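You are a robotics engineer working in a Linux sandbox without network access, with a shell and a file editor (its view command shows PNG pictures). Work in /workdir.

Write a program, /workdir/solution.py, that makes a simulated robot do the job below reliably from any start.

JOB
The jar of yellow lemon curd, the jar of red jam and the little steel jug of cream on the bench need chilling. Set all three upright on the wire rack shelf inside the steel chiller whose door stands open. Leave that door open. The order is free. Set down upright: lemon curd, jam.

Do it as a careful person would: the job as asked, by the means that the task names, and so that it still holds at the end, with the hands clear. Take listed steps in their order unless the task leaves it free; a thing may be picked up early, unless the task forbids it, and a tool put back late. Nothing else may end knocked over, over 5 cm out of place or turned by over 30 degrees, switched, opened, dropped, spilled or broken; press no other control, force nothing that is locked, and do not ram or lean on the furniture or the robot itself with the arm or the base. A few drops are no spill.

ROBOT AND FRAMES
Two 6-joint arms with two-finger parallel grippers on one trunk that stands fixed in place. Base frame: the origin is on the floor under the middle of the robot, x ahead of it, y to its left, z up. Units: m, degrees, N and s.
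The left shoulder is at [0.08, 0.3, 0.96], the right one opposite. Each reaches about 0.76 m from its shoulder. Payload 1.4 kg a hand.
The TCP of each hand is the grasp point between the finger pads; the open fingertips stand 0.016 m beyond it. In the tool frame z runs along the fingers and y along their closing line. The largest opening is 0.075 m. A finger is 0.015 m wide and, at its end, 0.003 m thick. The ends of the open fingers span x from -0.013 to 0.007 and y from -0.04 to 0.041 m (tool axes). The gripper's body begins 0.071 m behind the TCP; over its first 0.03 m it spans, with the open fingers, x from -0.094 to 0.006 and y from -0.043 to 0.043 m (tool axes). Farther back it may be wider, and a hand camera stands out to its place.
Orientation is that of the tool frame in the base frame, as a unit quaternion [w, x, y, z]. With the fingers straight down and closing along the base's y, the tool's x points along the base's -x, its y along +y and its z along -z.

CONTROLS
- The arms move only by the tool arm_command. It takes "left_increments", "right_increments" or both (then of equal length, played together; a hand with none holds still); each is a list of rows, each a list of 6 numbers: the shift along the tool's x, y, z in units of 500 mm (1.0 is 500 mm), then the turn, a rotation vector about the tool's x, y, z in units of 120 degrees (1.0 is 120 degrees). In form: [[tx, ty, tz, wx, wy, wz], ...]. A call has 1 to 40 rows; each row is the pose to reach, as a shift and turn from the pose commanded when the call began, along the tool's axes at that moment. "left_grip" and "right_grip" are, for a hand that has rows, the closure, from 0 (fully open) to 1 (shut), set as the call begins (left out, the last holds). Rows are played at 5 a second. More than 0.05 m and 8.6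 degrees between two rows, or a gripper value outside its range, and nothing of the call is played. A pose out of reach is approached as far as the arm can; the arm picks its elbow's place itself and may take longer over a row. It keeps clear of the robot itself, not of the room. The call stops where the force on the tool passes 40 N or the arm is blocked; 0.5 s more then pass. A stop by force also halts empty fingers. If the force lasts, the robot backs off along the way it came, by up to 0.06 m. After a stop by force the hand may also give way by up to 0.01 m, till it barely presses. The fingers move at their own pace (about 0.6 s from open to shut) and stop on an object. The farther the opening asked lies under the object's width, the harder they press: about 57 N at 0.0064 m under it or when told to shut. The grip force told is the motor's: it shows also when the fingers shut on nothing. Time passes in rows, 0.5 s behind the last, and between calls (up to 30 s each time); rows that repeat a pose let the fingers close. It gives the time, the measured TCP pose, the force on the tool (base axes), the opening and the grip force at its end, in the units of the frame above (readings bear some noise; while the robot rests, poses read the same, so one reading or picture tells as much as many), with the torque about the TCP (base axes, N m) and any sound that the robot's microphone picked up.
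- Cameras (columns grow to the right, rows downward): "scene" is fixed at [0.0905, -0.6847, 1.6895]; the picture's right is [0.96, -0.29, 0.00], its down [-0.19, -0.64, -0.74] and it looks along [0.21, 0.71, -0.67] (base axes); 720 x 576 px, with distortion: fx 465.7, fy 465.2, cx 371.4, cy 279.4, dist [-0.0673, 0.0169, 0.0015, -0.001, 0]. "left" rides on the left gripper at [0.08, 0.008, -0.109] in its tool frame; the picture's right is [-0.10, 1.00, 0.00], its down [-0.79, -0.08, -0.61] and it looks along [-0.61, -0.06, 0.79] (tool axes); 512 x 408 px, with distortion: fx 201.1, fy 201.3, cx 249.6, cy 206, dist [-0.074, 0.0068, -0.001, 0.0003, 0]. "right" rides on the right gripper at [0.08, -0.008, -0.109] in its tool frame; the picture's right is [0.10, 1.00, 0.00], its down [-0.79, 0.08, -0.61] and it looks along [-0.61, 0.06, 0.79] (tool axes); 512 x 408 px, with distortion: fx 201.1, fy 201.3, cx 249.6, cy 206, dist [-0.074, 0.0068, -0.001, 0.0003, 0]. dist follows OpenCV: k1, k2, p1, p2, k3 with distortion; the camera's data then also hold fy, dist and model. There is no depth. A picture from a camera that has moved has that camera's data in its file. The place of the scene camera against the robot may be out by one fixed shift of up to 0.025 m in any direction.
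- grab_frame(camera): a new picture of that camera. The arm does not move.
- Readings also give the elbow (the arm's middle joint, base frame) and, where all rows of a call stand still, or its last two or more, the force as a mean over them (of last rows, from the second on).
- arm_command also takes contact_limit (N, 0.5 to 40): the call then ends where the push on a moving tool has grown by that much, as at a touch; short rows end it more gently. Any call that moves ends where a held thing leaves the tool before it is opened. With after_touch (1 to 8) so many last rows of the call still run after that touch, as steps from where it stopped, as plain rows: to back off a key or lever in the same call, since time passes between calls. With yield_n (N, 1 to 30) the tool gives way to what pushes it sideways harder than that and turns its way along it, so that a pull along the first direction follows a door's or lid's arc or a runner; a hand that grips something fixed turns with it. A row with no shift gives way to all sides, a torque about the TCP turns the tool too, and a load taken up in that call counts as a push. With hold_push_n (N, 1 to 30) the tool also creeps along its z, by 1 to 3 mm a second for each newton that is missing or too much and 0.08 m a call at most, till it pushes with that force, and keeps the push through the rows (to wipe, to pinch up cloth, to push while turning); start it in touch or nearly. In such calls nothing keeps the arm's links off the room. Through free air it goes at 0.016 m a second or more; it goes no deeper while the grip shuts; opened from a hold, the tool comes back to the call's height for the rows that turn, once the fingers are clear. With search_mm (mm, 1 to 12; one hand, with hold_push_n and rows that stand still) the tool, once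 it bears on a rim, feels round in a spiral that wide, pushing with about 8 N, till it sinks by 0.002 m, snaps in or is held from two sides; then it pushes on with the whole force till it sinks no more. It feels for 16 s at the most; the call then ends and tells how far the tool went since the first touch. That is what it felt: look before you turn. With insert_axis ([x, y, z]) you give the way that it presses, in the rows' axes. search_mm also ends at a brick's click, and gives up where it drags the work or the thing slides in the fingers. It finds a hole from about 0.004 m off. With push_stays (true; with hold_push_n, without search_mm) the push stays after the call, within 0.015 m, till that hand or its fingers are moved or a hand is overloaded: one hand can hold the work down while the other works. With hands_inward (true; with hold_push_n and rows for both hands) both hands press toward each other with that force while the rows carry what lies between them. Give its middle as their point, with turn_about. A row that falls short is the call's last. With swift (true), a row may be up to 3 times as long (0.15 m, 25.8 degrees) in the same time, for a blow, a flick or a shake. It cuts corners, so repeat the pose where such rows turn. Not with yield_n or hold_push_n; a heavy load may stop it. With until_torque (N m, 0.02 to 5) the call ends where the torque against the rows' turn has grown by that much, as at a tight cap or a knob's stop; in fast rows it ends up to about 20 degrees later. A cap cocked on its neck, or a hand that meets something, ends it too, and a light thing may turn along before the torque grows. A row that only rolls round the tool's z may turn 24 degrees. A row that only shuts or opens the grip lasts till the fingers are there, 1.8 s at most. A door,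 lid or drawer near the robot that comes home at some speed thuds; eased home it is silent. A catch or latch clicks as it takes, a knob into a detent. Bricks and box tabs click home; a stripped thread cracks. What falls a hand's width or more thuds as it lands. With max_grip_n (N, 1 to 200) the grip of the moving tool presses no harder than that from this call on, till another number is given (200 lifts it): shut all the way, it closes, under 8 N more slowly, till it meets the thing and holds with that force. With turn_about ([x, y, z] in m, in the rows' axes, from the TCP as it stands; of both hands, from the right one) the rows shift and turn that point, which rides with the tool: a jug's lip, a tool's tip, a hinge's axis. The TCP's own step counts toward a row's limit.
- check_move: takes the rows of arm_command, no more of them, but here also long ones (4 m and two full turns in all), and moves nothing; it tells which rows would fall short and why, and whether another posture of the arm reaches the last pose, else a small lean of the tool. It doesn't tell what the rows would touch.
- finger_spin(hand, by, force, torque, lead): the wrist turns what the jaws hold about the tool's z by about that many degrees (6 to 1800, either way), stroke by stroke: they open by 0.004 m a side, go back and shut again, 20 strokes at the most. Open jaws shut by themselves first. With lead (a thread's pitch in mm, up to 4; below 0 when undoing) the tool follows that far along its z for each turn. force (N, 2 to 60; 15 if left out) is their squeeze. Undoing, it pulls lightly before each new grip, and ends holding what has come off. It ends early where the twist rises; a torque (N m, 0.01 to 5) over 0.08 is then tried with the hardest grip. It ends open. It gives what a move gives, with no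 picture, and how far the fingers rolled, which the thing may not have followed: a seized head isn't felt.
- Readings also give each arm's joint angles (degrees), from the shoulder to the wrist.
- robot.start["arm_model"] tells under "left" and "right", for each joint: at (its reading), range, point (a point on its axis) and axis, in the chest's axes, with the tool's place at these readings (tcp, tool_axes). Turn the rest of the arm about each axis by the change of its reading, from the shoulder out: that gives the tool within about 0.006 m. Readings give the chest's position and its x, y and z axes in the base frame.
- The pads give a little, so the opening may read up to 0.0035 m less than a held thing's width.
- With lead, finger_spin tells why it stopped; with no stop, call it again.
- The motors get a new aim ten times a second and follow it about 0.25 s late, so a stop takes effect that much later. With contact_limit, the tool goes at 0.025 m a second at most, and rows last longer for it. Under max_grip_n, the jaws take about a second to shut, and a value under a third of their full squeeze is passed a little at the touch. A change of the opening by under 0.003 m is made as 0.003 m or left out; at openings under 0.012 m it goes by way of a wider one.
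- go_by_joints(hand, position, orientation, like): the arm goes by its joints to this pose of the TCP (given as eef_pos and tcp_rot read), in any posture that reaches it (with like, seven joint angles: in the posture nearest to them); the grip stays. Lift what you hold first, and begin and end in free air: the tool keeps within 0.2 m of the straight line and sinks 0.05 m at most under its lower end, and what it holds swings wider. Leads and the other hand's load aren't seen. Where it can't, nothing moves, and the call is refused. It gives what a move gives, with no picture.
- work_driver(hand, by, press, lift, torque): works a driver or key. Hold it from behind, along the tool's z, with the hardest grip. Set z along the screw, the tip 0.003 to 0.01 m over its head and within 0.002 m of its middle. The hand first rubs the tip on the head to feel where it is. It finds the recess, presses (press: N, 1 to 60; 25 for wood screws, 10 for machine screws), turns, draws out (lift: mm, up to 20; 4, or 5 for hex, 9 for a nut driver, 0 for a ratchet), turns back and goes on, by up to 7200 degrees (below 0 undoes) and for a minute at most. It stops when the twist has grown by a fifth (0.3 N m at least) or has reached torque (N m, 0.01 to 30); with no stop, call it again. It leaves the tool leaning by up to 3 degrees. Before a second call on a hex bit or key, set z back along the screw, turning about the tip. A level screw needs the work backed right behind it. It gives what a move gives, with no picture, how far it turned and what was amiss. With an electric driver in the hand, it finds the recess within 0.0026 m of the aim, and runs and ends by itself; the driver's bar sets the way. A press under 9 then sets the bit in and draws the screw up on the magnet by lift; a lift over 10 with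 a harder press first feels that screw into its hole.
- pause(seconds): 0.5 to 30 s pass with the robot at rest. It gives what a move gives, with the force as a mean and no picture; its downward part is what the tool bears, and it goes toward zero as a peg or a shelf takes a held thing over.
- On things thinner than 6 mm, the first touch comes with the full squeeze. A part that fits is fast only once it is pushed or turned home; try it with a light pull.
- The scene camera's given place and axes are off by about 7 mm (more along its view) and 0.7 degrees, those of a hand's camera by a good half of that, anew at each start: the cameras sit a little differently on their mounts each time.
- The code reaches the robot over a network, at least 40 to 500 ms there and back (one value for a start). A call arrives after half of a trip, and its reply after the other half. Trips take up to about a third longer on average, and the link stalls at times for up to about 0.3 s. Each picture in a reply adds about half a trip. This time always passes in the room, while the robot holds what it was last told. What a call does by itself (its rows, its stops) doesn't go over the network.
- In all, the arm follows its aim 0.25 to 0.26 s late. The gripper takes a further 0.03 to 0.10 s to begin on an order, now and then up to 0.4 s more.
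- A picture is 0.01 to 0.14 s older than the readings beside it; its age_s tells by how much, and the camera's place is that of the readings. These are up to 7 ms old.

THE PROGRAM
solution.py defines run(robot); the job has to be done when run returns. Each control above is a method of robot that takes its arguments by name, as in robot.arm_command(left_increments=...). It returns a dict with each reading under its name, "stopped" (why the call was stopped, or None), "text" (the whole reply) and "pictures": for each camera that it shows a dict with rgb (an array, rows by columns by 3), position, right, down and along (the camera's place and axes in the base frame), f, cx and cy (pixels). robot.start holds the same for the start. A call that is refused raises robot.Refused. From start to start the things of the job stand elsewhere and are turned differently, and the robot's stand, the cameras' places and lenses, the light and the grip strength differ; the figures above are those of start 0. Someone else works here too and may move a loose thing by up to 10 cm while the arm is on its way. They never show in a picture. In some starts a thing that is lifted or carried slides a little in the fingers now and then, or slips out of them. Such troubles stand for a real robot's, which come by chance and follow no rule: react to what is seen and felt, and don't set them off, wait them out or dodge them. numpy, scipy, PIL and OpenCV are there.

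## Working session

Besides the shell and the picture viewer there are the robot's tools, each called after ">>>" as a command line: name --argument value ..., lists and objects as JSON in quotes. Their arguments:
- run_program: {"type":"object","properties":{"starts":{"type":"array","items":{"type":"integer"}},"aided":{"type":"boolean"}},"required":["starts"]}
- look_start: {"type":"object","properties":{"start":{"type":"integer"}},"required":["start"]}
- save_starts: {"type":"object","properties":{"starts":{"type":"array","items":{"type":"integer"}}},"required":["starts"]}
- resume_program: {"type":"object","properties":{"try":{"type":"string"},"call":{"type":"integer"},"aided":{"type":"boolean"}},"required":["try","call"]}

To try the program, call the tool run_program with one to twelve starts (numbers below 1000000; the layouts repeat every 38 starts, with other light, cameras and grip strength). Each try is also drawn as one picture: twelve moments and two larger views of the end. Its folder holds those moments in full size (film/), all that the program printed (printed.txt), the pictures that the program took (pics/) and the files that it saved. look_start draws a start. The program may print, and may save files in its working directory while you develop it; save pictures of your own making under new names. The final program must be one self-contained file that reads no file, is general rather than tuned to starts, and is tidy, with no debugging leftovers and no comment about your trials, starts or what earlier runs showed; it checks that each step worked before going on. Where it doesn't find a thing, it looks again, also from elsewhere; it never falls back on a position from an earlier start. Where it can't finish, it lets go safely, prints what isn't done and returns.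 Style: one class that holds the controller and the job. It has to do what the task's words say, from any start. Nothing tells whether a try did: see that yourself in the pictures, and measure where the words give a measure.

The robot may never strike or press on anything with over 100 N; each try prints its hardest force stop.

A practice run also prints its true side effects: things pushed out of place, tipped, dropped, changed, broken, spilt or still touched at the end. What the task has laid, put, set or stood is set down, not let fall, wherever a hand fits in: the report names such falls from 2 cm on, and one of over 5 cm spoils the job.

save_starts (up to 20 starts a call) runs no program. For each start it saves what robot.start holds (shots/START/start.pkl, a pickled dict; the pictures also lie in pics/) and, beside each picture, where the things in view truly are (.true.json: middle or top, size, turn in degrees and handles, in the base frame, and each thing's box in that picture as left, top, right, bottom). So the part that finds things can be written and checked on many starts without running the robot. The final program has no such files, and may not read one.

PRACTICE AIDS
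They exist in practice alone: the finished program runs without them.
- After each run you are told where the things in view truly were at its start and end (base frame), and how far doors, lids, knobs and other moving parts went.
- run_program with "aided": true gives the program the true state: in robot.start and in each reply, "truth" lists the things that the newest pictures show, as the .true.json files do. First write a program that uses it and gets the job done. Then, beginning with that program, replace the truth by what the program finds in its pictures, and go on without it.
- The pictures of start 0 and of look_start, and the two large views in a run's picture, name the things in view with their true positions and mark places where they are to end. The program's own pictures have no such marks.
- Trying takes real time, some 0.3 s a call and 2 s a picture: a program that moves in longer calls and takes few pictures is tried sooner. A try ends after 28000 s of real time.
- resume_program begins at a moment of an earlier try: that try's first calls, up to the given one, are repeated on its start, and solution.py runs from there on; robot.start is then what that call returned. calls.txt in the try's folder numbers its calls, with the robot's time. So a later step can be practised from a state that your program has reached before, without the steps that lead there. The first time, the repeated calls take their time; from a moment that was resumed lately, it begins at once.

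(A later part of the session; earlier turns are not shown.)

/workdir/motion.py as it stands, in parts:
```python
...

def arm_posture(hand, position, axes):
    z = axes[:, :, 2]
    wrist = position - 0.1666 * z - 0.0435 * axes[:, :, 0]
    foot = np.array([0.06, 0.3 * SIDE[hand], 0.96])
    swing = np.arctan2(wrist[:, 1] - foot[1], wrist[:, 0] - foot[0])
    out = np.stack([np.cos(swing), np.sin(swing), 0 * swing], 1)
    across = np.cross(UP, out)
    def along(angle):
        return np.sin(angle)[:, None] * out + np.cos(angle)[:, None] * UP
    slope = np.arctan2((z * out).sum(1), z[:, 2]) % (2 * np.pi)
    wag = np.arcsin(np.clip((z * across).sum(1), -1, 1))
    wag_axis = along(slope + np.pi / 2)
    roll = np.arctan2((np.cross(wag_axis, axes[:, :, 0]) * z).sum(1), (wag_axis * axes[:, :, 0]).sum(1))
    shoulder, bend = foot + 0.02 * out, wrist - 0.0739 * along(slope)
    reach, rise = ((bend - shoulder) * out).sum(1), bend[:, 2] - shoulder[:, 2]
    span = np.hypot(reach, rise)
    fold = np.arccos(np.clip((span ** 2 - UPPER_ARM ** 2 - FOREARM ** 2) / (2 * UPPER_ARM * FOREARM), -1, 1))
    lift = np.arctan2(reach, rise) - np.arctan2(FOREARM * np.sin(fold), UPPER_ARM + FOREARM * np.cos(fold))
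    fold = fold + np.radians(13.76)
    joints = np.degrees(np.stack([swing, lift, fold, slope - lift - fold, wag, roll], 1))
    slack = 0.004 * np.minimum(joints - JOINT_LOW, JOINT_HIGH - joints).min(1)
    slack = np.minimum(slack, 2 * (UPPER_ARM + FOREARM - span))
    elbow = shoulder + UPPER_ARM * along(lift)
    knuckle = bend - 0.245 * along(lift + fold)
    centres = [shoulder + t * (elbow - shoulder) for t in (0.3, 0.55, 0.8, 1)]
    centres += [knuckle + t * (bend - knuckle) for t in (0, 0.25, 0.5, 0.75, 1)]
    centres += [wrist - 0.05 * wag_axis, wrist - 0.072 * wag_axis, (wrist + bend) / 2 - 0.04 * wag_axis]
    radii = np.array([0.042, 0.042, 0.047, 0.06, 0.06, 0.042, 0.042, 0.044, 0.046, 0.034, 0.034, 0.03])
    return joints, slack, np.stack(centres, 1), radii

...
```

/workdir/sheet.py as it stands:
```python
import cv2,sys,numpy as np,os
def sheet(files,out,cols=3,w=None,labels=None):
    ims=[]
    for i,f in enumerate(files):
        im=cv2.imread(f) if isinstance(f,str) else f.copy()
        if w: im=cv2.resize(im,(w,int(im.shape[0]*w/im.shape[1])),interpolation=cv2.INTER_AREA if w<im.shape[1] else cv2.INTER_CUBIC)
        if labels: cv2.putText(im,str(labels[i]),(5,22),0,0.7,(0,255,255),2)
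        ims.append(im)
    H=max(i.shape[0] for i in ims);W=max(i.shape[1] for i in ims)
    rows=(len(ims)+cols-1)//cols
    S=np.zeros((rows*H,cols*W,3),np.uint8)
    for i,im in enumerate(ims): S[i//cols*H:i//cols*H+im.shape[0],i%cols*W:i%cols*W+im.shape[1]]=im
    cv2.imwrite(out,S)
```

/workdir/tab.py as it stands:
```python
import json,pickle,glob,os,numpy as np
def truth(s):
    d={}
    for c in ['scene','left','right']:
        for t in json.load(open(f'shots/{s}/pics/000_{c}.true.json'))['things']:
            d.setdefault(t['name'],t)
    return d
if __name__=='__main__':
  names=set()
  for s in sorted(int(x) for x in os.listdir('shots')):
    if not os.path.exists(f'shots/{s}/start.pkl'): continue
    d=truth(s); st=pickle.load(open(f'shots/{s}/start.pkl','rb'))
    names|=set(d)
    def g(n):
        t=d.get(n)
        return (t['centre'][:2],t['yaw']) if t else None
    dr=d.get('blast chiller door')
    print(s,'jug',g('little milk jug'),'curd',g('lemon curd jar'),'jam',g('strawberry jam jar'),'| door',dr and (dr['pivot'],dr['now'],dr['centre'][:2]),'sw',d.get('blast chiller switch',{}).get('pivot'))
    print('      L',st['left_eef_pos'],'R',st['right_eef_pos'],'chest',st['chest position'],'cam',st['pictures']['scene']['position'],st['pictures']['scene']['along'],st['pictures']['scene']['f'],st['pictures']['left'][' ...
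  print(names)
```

>>> run_program --starts '[37,1]' --aided true

```text
start 37: the program ran to its end; ended at 53 s after 32 calls; force stops 0; side effects: none; picture: runs/005_start37/film.png
truly, at the start (base frame, m): little milk jug middle [0.507, -0.049, 0.93], turned 97.0 degrees; lemon curd jar middle [0.478, 0.06, 0.957], turned 37.0 degrees; strawberry jam jar middle [0.457, -0.173, 0.957], turned -164.0 degrees; left dough roll middle [0.45, -0.306, 0.92], turned 90.0 degrees; small dough roll tray middle [0.45, -0.356, 0.906], turned -90.0 degrees; right dough roll middle [0.45, -0.406, 0.92], turned 90.0 degrees; blast chiller door middle [0.246, 0.519, 1.105], turned to 90.0 degrees (shut 0.0, open 100.0); spare lids drawer middle [0.574, 0.28, 0.711], slid to 0.0 (shut 0.0, open 0.42); dough prover door middle [0.548, -0.301, 1.106], turned to 0.0 degrees (shut 0.0, open 100.0); prover water dish middle [0.64, -0.39, 0.968], turned 90.0 degrees; water jug middle [0.486, -0.647, 0.965], turned -130.0 degrees; bulk cupboard left door middle [0.428, -0.258, 0.501], turned to 0.0 degrees (shut 0.0, open 100.0)
truly, at the end (base frame, m): little milk jug middle [0.507, -0.049, 0.93], turned 97.0 degrees; blast chiller shelf top [0.7, 0.29, 1.06], turned 90.0 degrees; lemon curd jar middle [0.478, 0.06, 0.957], turned 37.0 degrees; strawberry jam jar middle [0.457, -0.173, 0.957], turned -164.0 degrees; blast chiller door middle [0.246, 0.519, 1.105], turned to 90.0 degrees (shut 0.0, open 100.0); blast chiller switch middle [0.525, 0.12, 1.346], turned to 0.0 degrees (shut 0.0, open 24.0); dough prover door middle [0.548, -0.301, 1.106], turned to 0.0 degrees (shut 0.0, open 100.0); mint leaves drawer middle [0.178, 0.489, 1.462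], slid to 0.0 (shut 0.0, open 0.115); left dough roll middle [0.45, -0.306, 0.92], turned 90.0 degrees
truly, parts that move: blast chiller door turns from 0 (shut) to 100 (open) degrees: 90 at the start, 90 to 90 on the way, 90 at the end; spare lids drawer slides from 0 (shut) to 420 (open) mm: 0 at the start, 0 to 0 on the way, 0 at the end; dough prover door turns from 0 (shut) to 100 (open) degrees: 0 at the start, 0 to 0 on the way, 0 at the end; bulk cupboard left door turns from 0 (shut) to 100 (open) degrees: 0 at the start, 0 to 0 on the way, 0 at the end; blast chiller switch turns from 0 (shut) to 24 (open) degrees: 0 at the start, 0 to 0 on the way, 0 at the end; mint leaves drawer slides from 0 (shut) to 115 (open) mm: 0 at the start, 0 to 0 on the way, 0 at the end; dough prover switch turns from 0 (shut) to 24 (open) degrees: 0 at the start, 0 to 0 on the way, 0 at the end
left [ -0.15   0.     1.15 -10.    25.  ] gap 0.032
True [-0.001  0.001 -0.006  0.017  0.968]
taken ['stopped', 'text', 'taken', 'truth', 'pictures']
left [-0.08  0.08  1.18  0.    0.  ] gap 0.071
True [-0.    -0.002  0.01  -0.076 -1.052]
left [-0.08  0.    1.18  0.    0.  ] gap 0.073
True [ 0.002 -0.     0.001 -0.082 -0.324]
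left [ -0.08  -0.1    1.18 -15.     0.  ] gap 0.108
True [-0.003  0.003 -0.007  0.382  1.003]
left [ 0.02  -0.05   1.165  0.     0.   ] gap 0.045
True [-0.001 -0.007  0.002 -0.891  0.001]
left [ -0.08  -0.05   1.13 -10.    20.  ] gap 0.044
True [ 7.00e-03  1.00e-03  3.00e-03  7.69e-01 -1.04e+00]
left [ -0.17  -0.2    1.15 -25.    30.  ] gap 0.094
True [-0.002  0.002 -0.    -0.104 -0.023]
left [ -0.162  -0.19    1.03  -20.      5.   ] gap 0.065
True [-0.001 -0.002  0.004  0.042  0.074]
left [ -0.112  -0.208   1.01  -20.      5.   ] gap 0.016
True [-0.003  0.004 -0.006  0.076  0.284]
left [-0.1   0.08  1.15  0.   20.  ] gap 0.02
True [ 0.003 -0.003  0.001 -0.667  0.364]
right [-0.18 -0.42  1.15 10.   30.  ] gap 0.033
True [-0.     0.001 -0.001  0.204  0.748]
right [-0.183 -0.463  1.02   0.     5.   ] gap 0.055
True [ 0.001 -0.     0.004 -0.078 -0.866]
right [-0.133 -0.463  1.01   0.     5.   ] gap 0.014
True [-0.003 -0.002 -0.007 -0.461  0.751]
right [-0.123 -0.339  1.     0.    25.   ] gap 0.018
True [ 0.001 -0.     0.004  0.696 -0.665]
right [-0.083 -0.339  0.97   0.    25.   ] gap 0.015
True [ 0.001  0.002  0.007 -0.482 -0.504]
right [-0.17 -0.25  1.15 30.   20.  ] gap 0.019
True [ 0.001 -0.001 -0.005 -0.166  0.004]

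start 1: the program ran to its end; ended at 56 s after 32 calls; force stops 0; side effects: none; picture: runs/005_start1/film.png
truly, at the start (base frame, m): little milk jug middle [0.508, -0.013, 0.93], turned 41.0 degrees; lemon curd jar middle [0.51, 0.17, 0.957], turned 59.0 degrees; strawberry jam jar middle [0.544, -0.117, 0.957], turned 165.0 degrees; small dough roll tray middle [0.5, -0.293, 0.906], turned -90.0 degrees; right dough roll middle [0.5, -0.343, 0.92], turned 90.0 degrees; left dough roll middle [0.5, -0.243, 0.92], turned 90.0 degrees; spare lids drawer middle [0.624, 0.33, 0.711], slid to 0.0 (shut 0.0, open 0.42); blast chiller door middle [0.296, 0.569, 1.105], turned to 90.0 degrees (shut 0.0, open 100.0); dough prover door middle [0.598, -0.251, 1.106], turned to 0.0 degrees (shut 0.0, open 100.0); water jug middle [0.536, -0.597, 0.965], turned -130.0 degrees; prover water dish middle [0.69, -0.34, 0.968], turned 90.0 degrees; bulk cupboard left door middle [0.478, -0.208, 0.501], turned to 0.0 degrees (shut 0.0, open 100.0)
truly, at the end (base frame, m): little milk jug middle [0.508, -0.013, 0.93], turned 41.0 degrees; blast chiller shelf top [0.75, 0.34, 1.06], turned 90.0 degrees; lemon curd jar middle [0.51, 0.17, 0.957], turned 59.0 degrees; strawberry jam jar middle [0.533, -0.095, 0.957], turned 160.0 degrees; blast chiller door middle [0.296, 0.569, 1.105], turned to 90.0 degrees (shut 0.0, open 100.0); blast chiller switch middle [0.575, 0.17, 1.346], turned to 0.0 degrees (shut 0.0, open 24.0); dough prover door middle [0.598, -0.251, 1.106], turned to 0.0 degrees (shut 0.0, open 100.0); left dough roll middle [0.5, -0.243, 0.92], turned 90.0 degrees; mint leaves drawer middle [0.228, 0.539, 1.462], slid to 0.0 (shut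 0.0, open 0.115)
truly, parts that move: spare lids drawer slides from 0 (shut) to 420 (open) mm: 0 at the start, 0 to 0 on the way, 0 at the end; blast chiller door turns from 0 (shut) to 100 (open) degrees: 90 at the start, 90 to 90 on the way, 90 at the end; dough prover door turns from 0 (shut) to 100 (open) degrees: 0 at the start, 0 to 0 on the way, 0 at the end; bulk cupboard left door turns from 0 (shut) to 100 (open) degrees: 0 at the start, 0 to 0 on the way, 0 at the end; blast chiller switch turns from 0 (shut) to 24 (open) degrees: 0 at the start, 0 to 0 on the way, 0 at the end; mint leaves drawer slides from 0 (shut) to 115 (open) mm: 0 at the start, 0 to 0 on the way, 0 at the end; dough prover switch turns from 0 (shut) to 24 (open) degrees: 0 at the start, 0 to 0 on the way, 0 at the end
left [ -0.15   0.     1.15 -10.    25.  ] gap 0.021
True [-0.001 -0.001 -0.001  0.045  0.482]
taken ['stopped', 'text', 'taken', 'truth', 'pictures']
left [-0.08  0.08  1.18  0.    0.  ] gap 0.071
True [-0.001 -0.003  0.007 -0.562 -0.97 ]
left [-0.08  0.    1.18  0.    0.  ] gap 0.074
True [ 0.004  0.003 -0.     0.081  0.   ]
left [ -0.08  -0.1    1.18 -15.     0.  ] gap 0.108
True [-0.002  0.003 -0.002  0.942  0.192]
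left [ 0.02  -0.05   1.165  0.     0.   ] gap 0.045
True [-0.003 -0.007 -0.003 -1.297  0.326]
left [ -0.08  -0.05   1.13 -10.    20.  ] gap 0.048
True [ 6.000e-03  2.000e-03  1.000e-03  1.116e+00 -4.770e-01]
left [ -0.17  -0.2    1.15 -25.    30.  ] gap 0.093
True [-0.003  0.002  0.002 -0.663  0.115]
left [ -0.18  -0.13   1.03 -20.     5.  ] gap 0.064
True [-0.001 -0.001  0.001  0.193 -0.216]
left [ -0.13   -0.148   1.01  -20.      5.   ] gap 0.016
True [-0.004  0.001 -0.005  0.02   0.851]
left [-0.1   0.08  1.15  0.   20.  ] gap 0.021
True [-0.002  0.002  0.003 -0.28  -0.875]
right [-0.18 -0.42  1.15 10.   30.  ] gap 0.061
True [-0.003 -0.003 -0.003 -0.239  0.697]
right [-0.146 -0.457  1.02   0.     5.   ] gap 0.057
True [ 0.004  0.004  0.008  0.547 -1.031]
right [-0.096 -0.457  1.01   0.     5.   ] gap 0.014
True [-0.004  0.    -0.002  0.077 -0.056]
right [-0.172 -0.353  1.     0.    25.   ] gap 0.018
True [ 0.005 -0.003 -0.004 -0.597  0.162]
right [-0.132 -0.353  0.97   0.    25.   ] gap 0.016
True [-0.002  0.     0.    -0.087  0.321]
right [-0.17 -0.25  1.15 30.   20.  ] gap 0.02
True [-0.001 -0.     0.     0.07   0.415]
```

```bash
cd /workdir; ls runs/005_start37 runs/005_start37/pics | head -20; python3 -c "
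from lib import *
from sheet import sheet
o,log=pickle.load(open('runs/005_start37/log.pkl','rb'))
sheet([r['pictures'][h]['rgb'][::-1,::-1,::-1].copy() for h,g,s,r in log],'pics/a.png',4,480,[f'{i}' for i in range(16)])
"
```

```text
runs/005_start37:
calls.txt
film
film.png
log.pkl
pics
printed.txt
solution.py

runs/005_start37/pics:
000_left.json
000_left.png
000_right.json
000_right.png
000_scene.json
000_scene.png
002_left.json
002_left.png
005_left.json
005_left.png
```

View /workdir/pics/a.png

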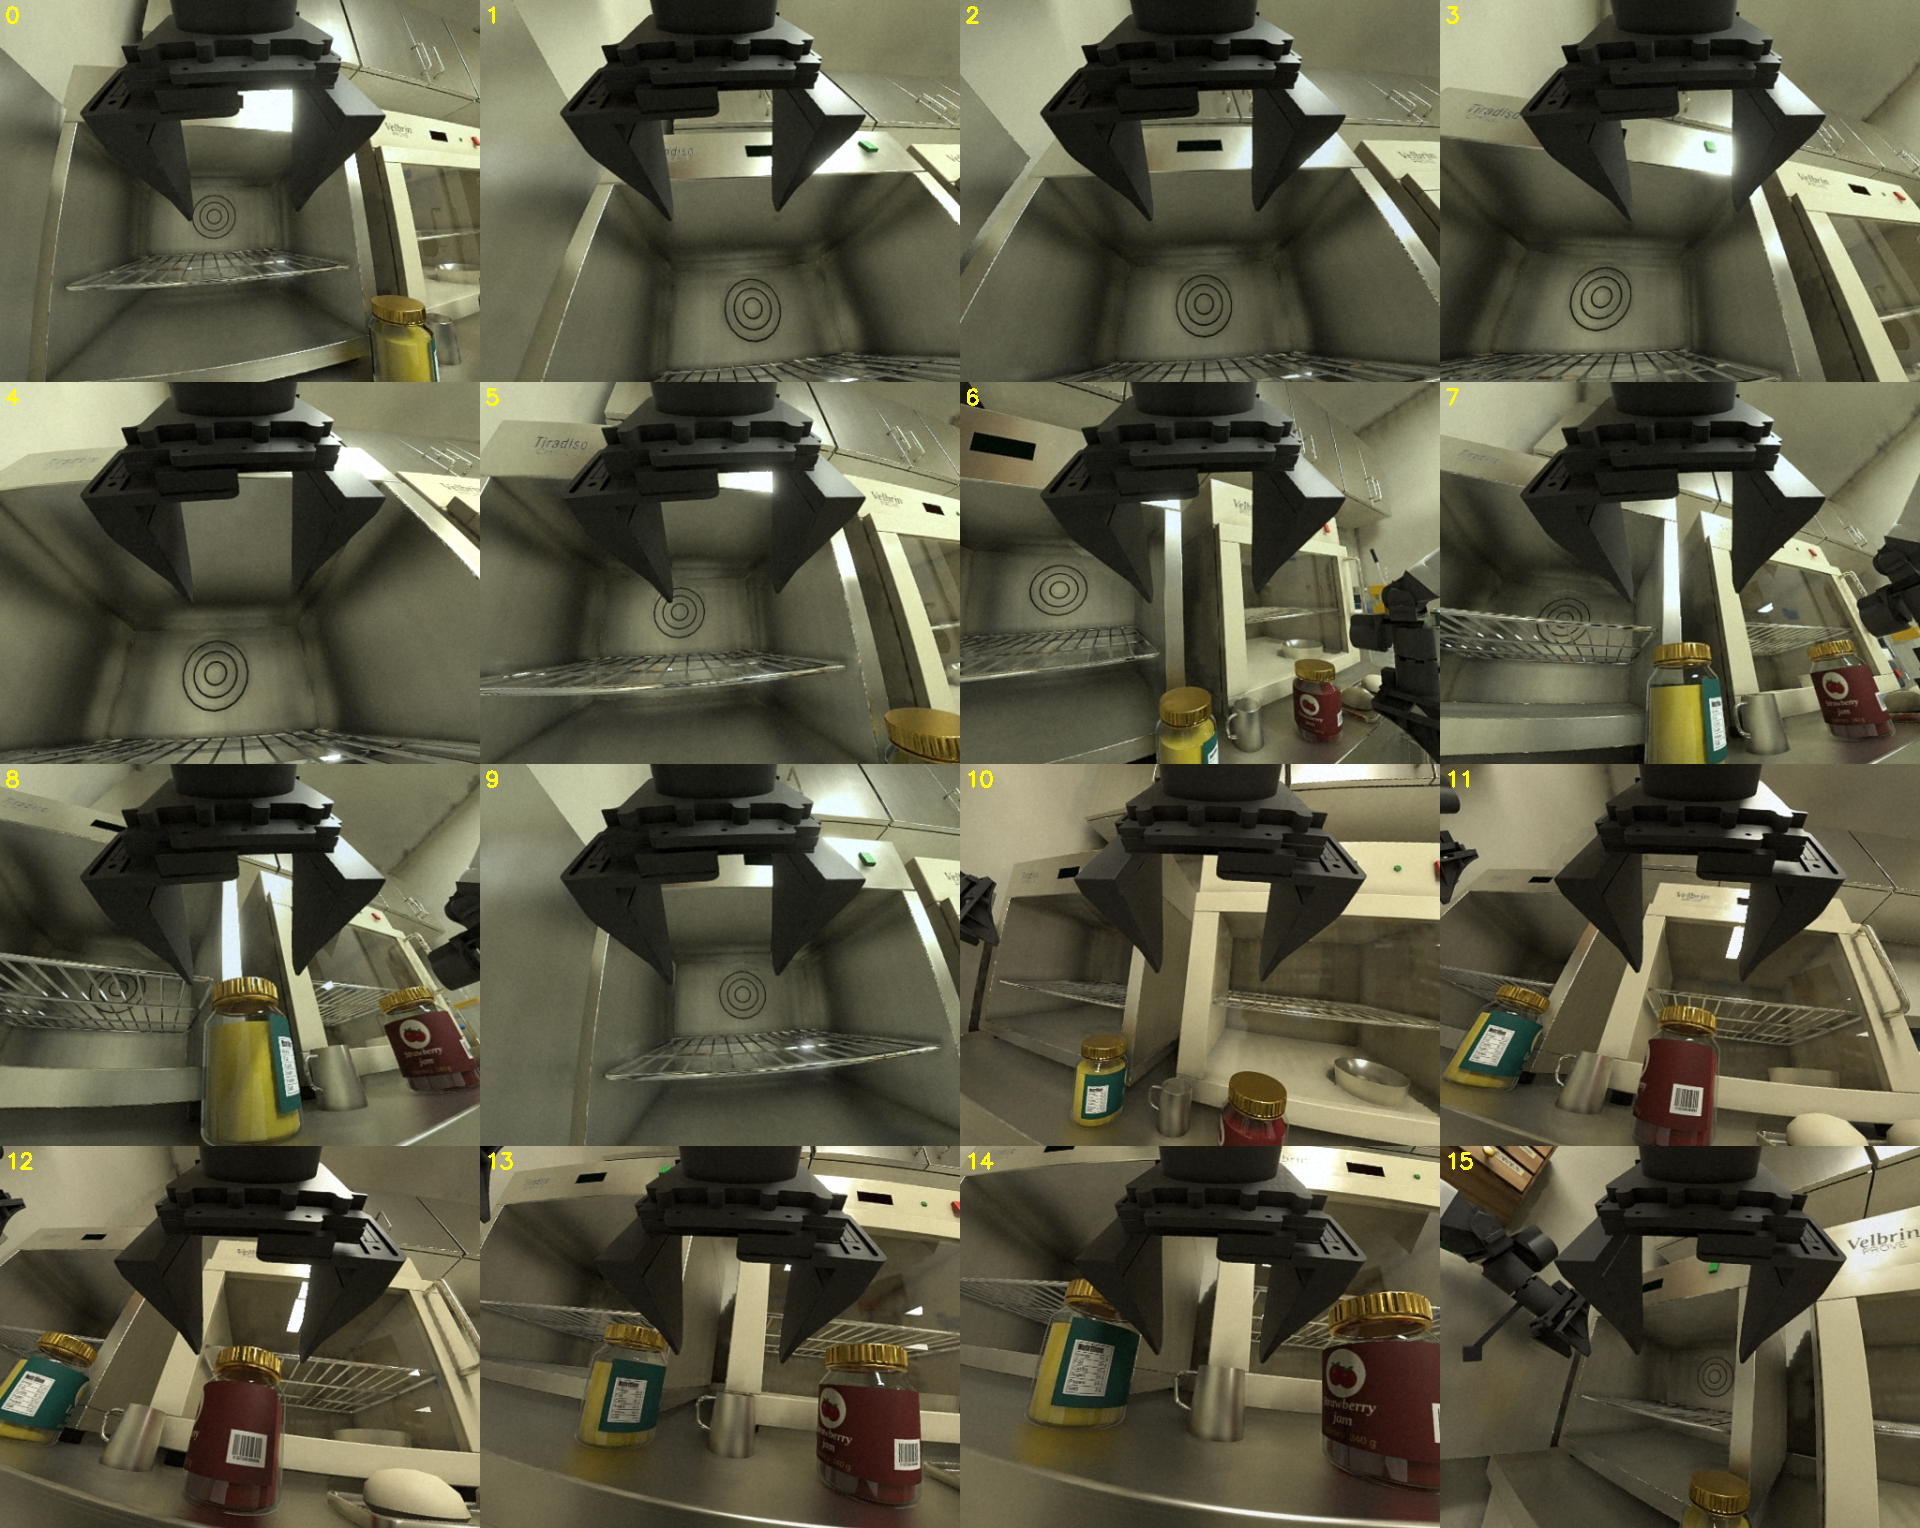

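```bash
cd /workdir; cat > vision.py <<'E'
import cv2
import numpy as np
from types import SimpleNamespace
from scipy.ndimage import gaussian_filter1d, map_coordinates, maximum_filter1d
from scipy.spatial.transform import Rotation

STEP, BRIGHT, DARK = 0, 1, 2
SOLIDS = np.array([
    [[0.002, -0.248, 0.922], [0.44, -0.222, 1.398]], [[0.002, 0.222, 0.922], [0.44, 0.248, 1.398]],
    [[0.002, -0.248, 1.292], [0.44, 0.248, 1.398]], [[0.002, -0.248, 0.922], [0.44, 0.248, 0.948]],
    [[0.012, -0.826, 0.922], [0.5, -0.337, 1.29]], [[0.033, -0.827, 0.922], [0.5, -0.333, 1.397]],
    [[-0.53, 0.217, 0.923], [-0.038, 0.244, 1.286]], [[-0.128, -2.0, 0.0], [0.6, 0.3, 0.897]]])
GEO = dict(top=1.40, hb=1.29, w=0.25, wi=0.22, sb=0.92, st=0.95, dep=0.44, dy=0.034, dz0=1.332, dz1=1.358, rz=1.056, rx0=0.014, rx1=0.397, rw=0.215,
           px=0.03, py0=-0.33, py1=-0.83, pdx=0.008, pdz1=1.295, pdz0=0.92, pdy0=-0.334, pdy1=-0.826, piy0=-0.382, piy1=-0.778, piz0=0.967, piz1=1.249,
           bx=-0.131, dx0=-0.035, dx1=-0.533, doy=0.214, doz0=0.92, doz1=1.288, fx=0.41, fz=1.15, f1=0.07, f2=0.045, f3=0.02)

def room_edges(geo=GEO, counts=None):
    g = SimpleNamespace(**geo)
    lines = []
    def frame(x, y0, y1, z0, z1, weight=1.0):
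        corners = [(x, y0, z0), (x, y1, z0), (x, y1, z1), (x, y0, z1)]
        lines.extend((a, b, STEP, weight) for a, b in zip(corners, corners[1:] + corners[:1]))
    frame(0, -g.w, g.w, g.sb, g.top)
    frame(0, -g.wi, g.wi, g.st, g.hb)
    frame(-0.002, -g.dy, g.dy, g.dz0, g.dz1, 3)
    frame(g.px - 0.002, -0.58 - g.dy, -0.58 + g.dy, g.dz0, g.dz1, 3)
    frame(g.px, g.py1, g.py0, g.pdz1 + 0.005, g.top)
    frame(g.pdx, g.pdy1, g.pdy0, g.pdz0, g.pdz1)
    frame(g.pdx, g.piy1, g.piy0, g.piz0, g.piz1)
    lines += [((0, y, g.top), (g.dep, y, g.top), STEP, 0.5) for y in (-g.w, g.w)]
    lines += [((g.px, g.py0, g.top), (0.47, g.py0, g.top), STEP, 0.5), ((g.bx, 0.25, 0.9), (g.bx, -1.0, 0.9), STEP, 0.7)]
    lines += [((g.rx0, -g.rw, g.rz), (g.rx0, g.rw, g.rz), BRIGHT, 1)]
    lines += [((g.dx0, g.doy, z), (g.dx1, g.doy, z), STEP, 0.3) for z in (g.doz0, g.doz1)]
    rows = []
    N=[]
    for i,(a, b, kind, weight) in enumerate(lines):
        a, b = np.array(a, float), np.array(b, float)
        length = np.linalg.norm(b - a)
        count = max(2, round(length * weight / 0.016)) if counts is None else counts[i]; N.append(count)
        rows += [(*(a + (i + 0.5) / count * (b - a)), *((b - a) / length), kind) for i in range(count)]
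    for radius, count in ((g.f1, 24), (g.f2, 16), (g.f3, 8)):
        for angle in np.arange(count) * 2 * np.pi / count:
            rows.append((g.fx, radius * np.cos(angle), g.fz + radius * np.sin(angle), 0, -np.sin(angle), np.cos(angle), DARK))
    return np.array(rows),N

EDGES,COUNTS = room_edges()

def make_view(picture, position, axes):
    shade = np.log(cv2.GaussianBlur(picture["rgb"].astype(np.float32), (0, 0), 0.7) + 14)
    return SimpleNamespace(rgb=picture["rgb"], shade=shade, grey=shade.mean(2), position=position, axes=axes,
                           focal=np.array([picture["f"], picture["fy"]]), centre=np.array([picture["cx"], picture["cy"]]),
                           dist=np.array(picture["dist"], float), free=np.ones(shade.shape[:2], np.uint8))

def moved(view, change, pivot):
    spin = Rotation.from_rotvec(change[3:]).as_matrix()
    return SimpleNamespace(**{**vars(view), "position": pivot + change[:3] + spin @ (view.position - pivot), "axes": spin @ view.axes})

def project(view, points):
    local = (points - view.position) @ view.axes
    depth = np.maximum(local[..., 2], 1e-3)
    x, y = local[..., 0] / depth, local[..., 1] / depth
    k1, k2, p1, p2, k3 = view.dist
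    r2 = np.minimum(x * x + y * y, 5.0)
    gain = 1 + r2 * (k1 + r2 * (k2 + r2 * k3))
    bent = [x * gain + 2 * p1 * x * y + p2 * (r2 + 2 * x * x), y * gain + 2 * p2 * x * y + p1 * (r2 + 2 * y * y)]
    return np.stack(bent, -1) * view.focal + view.centre

def rays(view, pixels):
    matrix = np.array([[view.focal[0], 0, view.centre[0]], [0, view.focal[1], view.centre[1]], [0, 0, 1]])
    flat = cv2.undistortPointsIter(np.reshape(pixels, (-1, 1, 2)).astype(float), matrix, view.dist, None, None, (3, 30, 1e-7))
    return np.c_[flat[:, 0], np.ones(len(flat))] @ view.axes.T

def lookup(image, pixels, order=1):
    return map_coordinates(image, [pixels[..., 1], pixels[..., 0]], order=order, mode="nearest")

def in_sight(view, points):
    pixels = project(view, points)
    height, width = view.grey.shape
    seen = ((points - view.position) @ view.axes[:, 2] > 0.02) & (pixels.min(-1) > 3)
    seen &= (pixels[..., 0] < width - 4) & (pixels[..., 1] < height - 4)
    seen &= lookup(view.free, pixels, 0) > 0
    ray = (view.position - points)[..., None, :] + 1e-9
    near, far = (SOLIDS[:, 0] - points[..., None, :]) / ray, (SOLIDS[:, 1] - points[..., None, :]) / ray
    enter, leave = np.minimum(near, far).max(-1), np.maximum(near, far).min(-1)
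    return seen & ~((enter < leave) & (leave > 0) & (enter < 1)).any(-1)

def hide_hand(view, tcp, axes, opening):
    half = opening / 2
    parts = [[(x, y, z) for x in (-0.094, 0.006) for y in (-0.045, 0.045) for z in (-0.063, -0.09)],
             [(x, y, z) for x in (-0.075, -0.012) for y in (-0.032, 0.032) for z in (-0.09, -0.15)]]
    for s in (-1, 1):
        parts.append([(x, s * y, z) for x in (-0.094, 0.006) for y in (half, half + 0.027) for z in (-0.046, -0.07)]
                     + [(x, s * y, 0.016) for x in (-0.008, 0.006) for y in (half, half + 0.003)])
    for corners in parts:
        pixels = project(view, tcp + np.array(corners) @ axes.T)
        cv2.fillConvexPoly(view.free, cv2.convexHull(pixels.round().astype(np.int32)), 0)
    view.free = cv2.erode(view.free, np.ones((13, 13), np.uint8))

def edge_profiles(view, edges, reach):
    pixels = project(view, edges[:, :3])
    tangent = project(view, edges[:, :3] + 1e-3 * edges[:, 3:6]) - pixels
    tangent /= np.linalg.norm(tangent, axis=1, keepdims=True) + 1e-9
    normal = tangent[:, ::-1] * [-1, 1]
    spots = pixels[:, None] + np.arange(-reach - 3, reach + 3.1, 0.5)[:, None] * normal[:, None]
    strip = np.mean([lookup(view.grey, spots + slide * tangent[:, None]) for slide in (-2.4, -0.8, 0.8, 2.4)], 0)
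    middle, before, after = strip[:, 6:-6], strip[:, 1:-11], strip[:, 11:-1]
    kind = edges[:, 6:7]
    answer = np.where(kind == STEP, np.abs(strip[:, 8:-4] - strip[:, 4:-8]), np.where(kind == BRIGHT, middle - np.maximum(before, after), np.minimum(before, after) - middle))
    answer = np.maximum(answer - 0.02, 0) * lookup(view.free, spots[:, 6:-6], 0)
    peaks = (answer >= maximum_filter1d(answer, 5, axis=1)) * answer / (answer + 0.06)
    return pixels, normal, peaks

def widen(peaks, sigma):
    reach = int(2.5 * sigma / 0.5) + 1
    padded = np.pad(peaks, ((0, 0), (reach, reach)))
    wide = np.zeros_like(peaks)
    for shift in range(2 * reach + 1):
        np.maximum(wide, padded[:, shift:shift + peaks.shape[1]] * np.exp(-0.5 * ((shift - reach) * 0.5 / sigma) ** 2), out=wide)
    return wide

def register(view, pivot, spread, rng, edges=EDGES):
    change = np.zeros(6)
    for reach, blurs, scale in ((40, (6, 4, 3, 2, 1.5), 1.0), (14, (2, 1.5, 1.2), 0.25), (6, (1.0, 0.8, 0.8), 0.08)):
        now = moved(view, change, pivot)
        seen = edges[in_sight(now, edges[:, :3])]
        if len(seen) < 30:
            return view, change, 0.0, 0
        pixels, normal, peaks = edge_profiles(now, seen, reach)
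        slope = np.stack([((project(moved(view, change + 1e-4 * unit, pivot), seen[:, :3]) - pixels) * normal).sum(1) / 1e-4 for unit in np.eye(6)])
        shape = np.linalg.inv(np.diag(1 / spread ** 2) + slope @ slope.T / len(seen) / 20 ** 2)
        tries = rng.normal(size=(4000 if scale == 1 else 1000, 6)) * spread * scale
        tries[0] = 0
        for blur in blurs:
            wide = widen(peaks, blur)
            wide -= wide.mean(1, keepdims=True) * (scale == 1)
            index = np.clip(np.rint(2 * (tries @ slope + reach)).astype(int), 0, wide.shape[1] - 1)
            score = wide[np.arange(len(seen)), index].sum(1) - 1.0 * (((change + tries) / spread) ** 2).sum(1)
            best = tries[np.argsort(-score)[:40 if scale == 1 else 10]]
            shape = np.linalg.cholesky(np.linalg.inv(np.diag(1 / (0.4 * spread) ** 2) + slope @ slope.T / len(seen) / (0.35 * blur) ** 2))
            tries = np.concatenate([best, np.repeat(best, 50, 0) + rng.normal(size=(len(best) * 50, 6)) @ shape.T])
        change = change + best[0]
    return moved(view, change, pivot), change, score.max() / len(seen), len(seen)
E
cat > hv.py <<'E'
from vision import *
from motion import *
import pickle,sys,time
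np.set_printoptions(precision=3,suppress=True,linewidth=170)
def handview(h,st,pic,origin,axes=np.eye(3)):
    A=np.array([pic['right'],pic['down'],pic['along']]).T; u,_,v=np.linalg.svd(A); A=u@v
    R=axes.T@Rotation.from_quat(np.roll(st[h+'_tcp_rot'],-1)).as_matrix(); p=axes.T@(np.array(st[h+'_eef_pos'])-origin)
    v=make_view(pic,axes.T@(np.array(pic['position'])-origin),axes.T@A); hide_hand(v,p,R,st[h+'_gripper_width']); return v,p,R
def draw(v,edges=EDGES,k=1.5,flip=True):
    im=cv2.resize(v.rgb[...,::-1],None,fx=k,fy=k,interpolation=cv2.INTER_CUBIC); im=(255*(im/255.)**(1/1.3)).astype(np.uint8).copy()
    P=edges[in_sight(v,edges[:,:3]),:3]
    for u in (project(v,P)+.5)*k-.5: cv2.circle(im,tuple(np.round(u*16).astype(int)),20,(0,0,255),-1,cv2.LINE_AA,4)
    return im[::-1,::-1].copy() if flip else im
if __name__=='__main__':
    from sheet import sheet
    ims=[]; keep=[]
    for run in('005_start37','005_start1'):
        o,log=pickle.load(open(f'runs/{run}/log.pkl','rb'))
        for h,g,st,r in log:
            v,p,R=handview(h,st,r['pictures'][h],o); t=time.time()
            w,ch,q,n=register(v,p,np.array([.008]*3+[.045]*3),np.random.default_rng(0))
            print(h,g,'dp',(ch[:3]*1e3).round(0),'rot(room)',np.degrees(ch[3:]).round(1),'(tool)',np.degrees(R.T@ch[3:]).round(1),round(q,2),n,round(time.time()-t,2))
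            ims.append(draw(w,k=1.25)); keep.append((w,p))
    sheet([ims[i] for i in(0,1,4,6,8,11)],'pics/a.png',3)
E
python3 hv.py
```

```text
left [ -0.15   0.     1.15 -10.    25.  ] dp [ 2. -3.  7.] rot(room) [-2.3 -0.7  0.7] (tool) [ 0.3 -1.1 -2.2] 0.5 346 0.19
left [-0.08  0.08  1.18  0.    0.  ] dp [-1. -2.  9.] rot(room) [-2.7 -1.2 -0.7] (tool) [ 0.6 -1.2 -2.7] 0.44 151 0.11
left [-0.08  0.    1.18  0.    0.  ] dp [-1. -1. 10.] rot(room) [-2.4 -1.2 -0.5] (tool) [ 0.5 -1.2 -2.4] 0.5 187 0.09
left [ -0.08  -0.1    1.18 -15.     0.  ] dp [-11.   5.   2.] rot(room) [-2.9  0.2 -0. ] (tool) [ 0.1 -0.6 -2.9] 0.49 256 0.11
left [ 0.02  -0.05   1.165  0.     0.   ] dp [-2.  3.  9.] rot(room) [-1.5 -0.5 -1. ] (tool) [ 1.  -0.5 -1.5] 0.39 110 0.06
left [ -0.08  -0.05   1.13 -10.    20.  ] dp [-0. -1. 10.] rot(room) [-2.1 -0.2 -0.1] (tool) [ 0.7 -0.5 -1.9] 0.47 249 0.11
left [ -0.17  -0.2    1.15 -25.    30.  ] dp [-1. -3.  5.] rot(room) [-2.2  0.1 -0. ] (tool) [ 1.  -0.9 -1.7] 0.46 369 0.18
left [ -0.162  -0.19    1.03  -20.      5.   ] dp [-2. -3. 10.] rot(room) [-2.6  0.1 -0.2] (tool) [ 0.4 -0.8 -2.4] 0.42 360 0.17
left [ -0.112  -0.208   1.01  -20.      5.   ] dp [-4. -5. 10.] rot(room) [-2.6  0.5 -0.2] (tool) [ 0.4 -0.4 -2.6] 0.41 328 0.14
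left [-0.1   0.08  1.15  0.   20.  ] dp [ 5. -2.  7.] rot(room) [-2.5 -1.1  0. ] (tool) [ 0.8 -1.1 -2.4] 0.46 149 0.08
right [-0.18 -0.42  1.15 10.   30.  ] dp [-3.  4. -2.] rot(room) [-1.4 -0.5  1. ] (tool) [-0.1 -0.2 -1.7] 0.56 335 0.16
right [-0.183 -0.463  1.02   0.     5.   ] dp [1. 3. 1.] rot(room) [-1.9 -0.6  0.8] (tool) [-0.7 -0.6 -2. ] 0.49 298 0.13
right [-0.133 -0.463  1.01   0.     5.   ] dp [1. 4. 2.] rot(room) [-2.  -0.5  1. ] (tool) [-0.8 -0.5 -2.1] 0.53 258 0.12
right [-0.123 -0.339  1.     0.    25.   ] dp [ 2.  0. -1.] rot(room) [-2.  -0.2  1.1] (tool) [-0.2 -0.2 -2.3] 0.58 300 0.14
right [-0.083 -0.339  0.97   0.    25.   ] dp [-0.  2. -0.] rot(room) [-2.   0.1  1.3] (tool) [-0.4  0.1 -2.3] 0.54 214 0.1
right [-0.17 -0.25  1.15 30.   20.  ] dp [-4.  7. -2.] rot(room) [-2.2 -0.9  1.1] (tool) [-0.2  0.3 -2.6] 0.49 294 0.14
left [ -0.15   0.     1.15 -10.    25.  ] dp [  4.  -1. -10.] rot(room) [ 3.4  2.5 -1.1] (tool) [-0.3  3.   3.1] 0.47 359 0.18
left [-0.08  0.08  1.18  0.    0.  ] dp [  8.  -1. -12.] rot(room) [2.3 2.9 0.7] (tool) [-0.6  3.   2.3] 0.4 158 0.07
left [-0.08  0.    1.18  0.    0.  ] dp [  7.   2. -13.] rot(room) [3.6 3.  0.9] (tool) [-0.9  3.   3.6] 0.41 174 0.09
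left [ -0.08  -0.1    1.18 -15.     0.  ] dp [  7.   6. -10.] rot(room) [4.4 2.7 0.8] (tool) [-0.8  3.7  3.6] 0.42 258 0.12
left [ 0.02  -0.05   1.165  0.     0.   ] dp [9. 1. 2.] rot(room) [ 1.   1.8 -0.4] (tool) [0.4 1.9 0.9] 0.25 116 0.06
left [ -0.08  -0.05   1.13 -10.    20.  ] dp [  3.   1. -10.] rot(room) [ 4.3  3.  -0.9] (tool) [-0.4  3.7  3.9] 0.44 266 0.12
left [ -0.17  -0.2    1.15 -25.    30.  ] dp [ 3.  9. -6.] rot(room) [ 5.1  1.  -2.4] (tool) [-0.   3.2  4.8] 0.44 318 0.17
left [ -0.18  -0.13   1.03 -20.     5.  ] dp [ 7.  2. -9.] rot(room) [4.3 1.7 0.5] (tool) [-0.8  3.1  3.4] 0.38 344 0.17
left [ -0.13   -0.148   1.01  -20.      5.   ] dp [  6.   2. -10.] rot(room) [4.9 2.1 0.6] (tool) [-1.   3.6  3.8] 0.32 300 0.14
left [-0.1   0.08  1.15  0.   20.  ] dp [  5.   1. -10.] rot(room) [ 2.8  3.1 -0.5] (tool) [-0.5  3.1  2.8] 0.46 184 0.08
right [-0.18 -0.42  1.15 10.   30.  ] dp [-1. -3. -9.] rot(room) [-4.3  0.9  1.5] (tool) [ 0.8  1.6 -4.3] 0.53 328 0.16
right [-0.146 -0.457  1.02   0.     5.   ] dp [ 3. -1. -4.] rot(room) [-5.8  2.   1.2] (tool) [-0.8  2.1 -5.9] 0.42 254 0.12
right [-0.096 -0.457  1.01   0.     5.   ] dp [ -1.   2. -12.] rot(room) [-4.5  0.9 -0.2] (tool) [ 0.6  0.9 -4.5] 0.37 240 0.11
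right [-0.172 -0.353  1.     0.    25.   ] dp [ 1. -5. -5.] rot(room) [-5.2  1.4  1.5] (tool) [ 0.8  1.4 -5.4] 0.47 323 0.16
right [-0.132 -0.353  0.97   0.    25.   ] dp [ 6. -4. -8.] rot(room) [-5.1  0.7  1.8] (tool) [ 0.6  0.7 -5.4] 0.47 286 0.14
right [-0.17 -0.25  1.15 30.   20.  ] dp [ -0.  -0. -12.] rot(room) [-4.9 -0.2  1.1] (tool) [ 0.4  2.3 -4.5] 0.43 289 0.13
```

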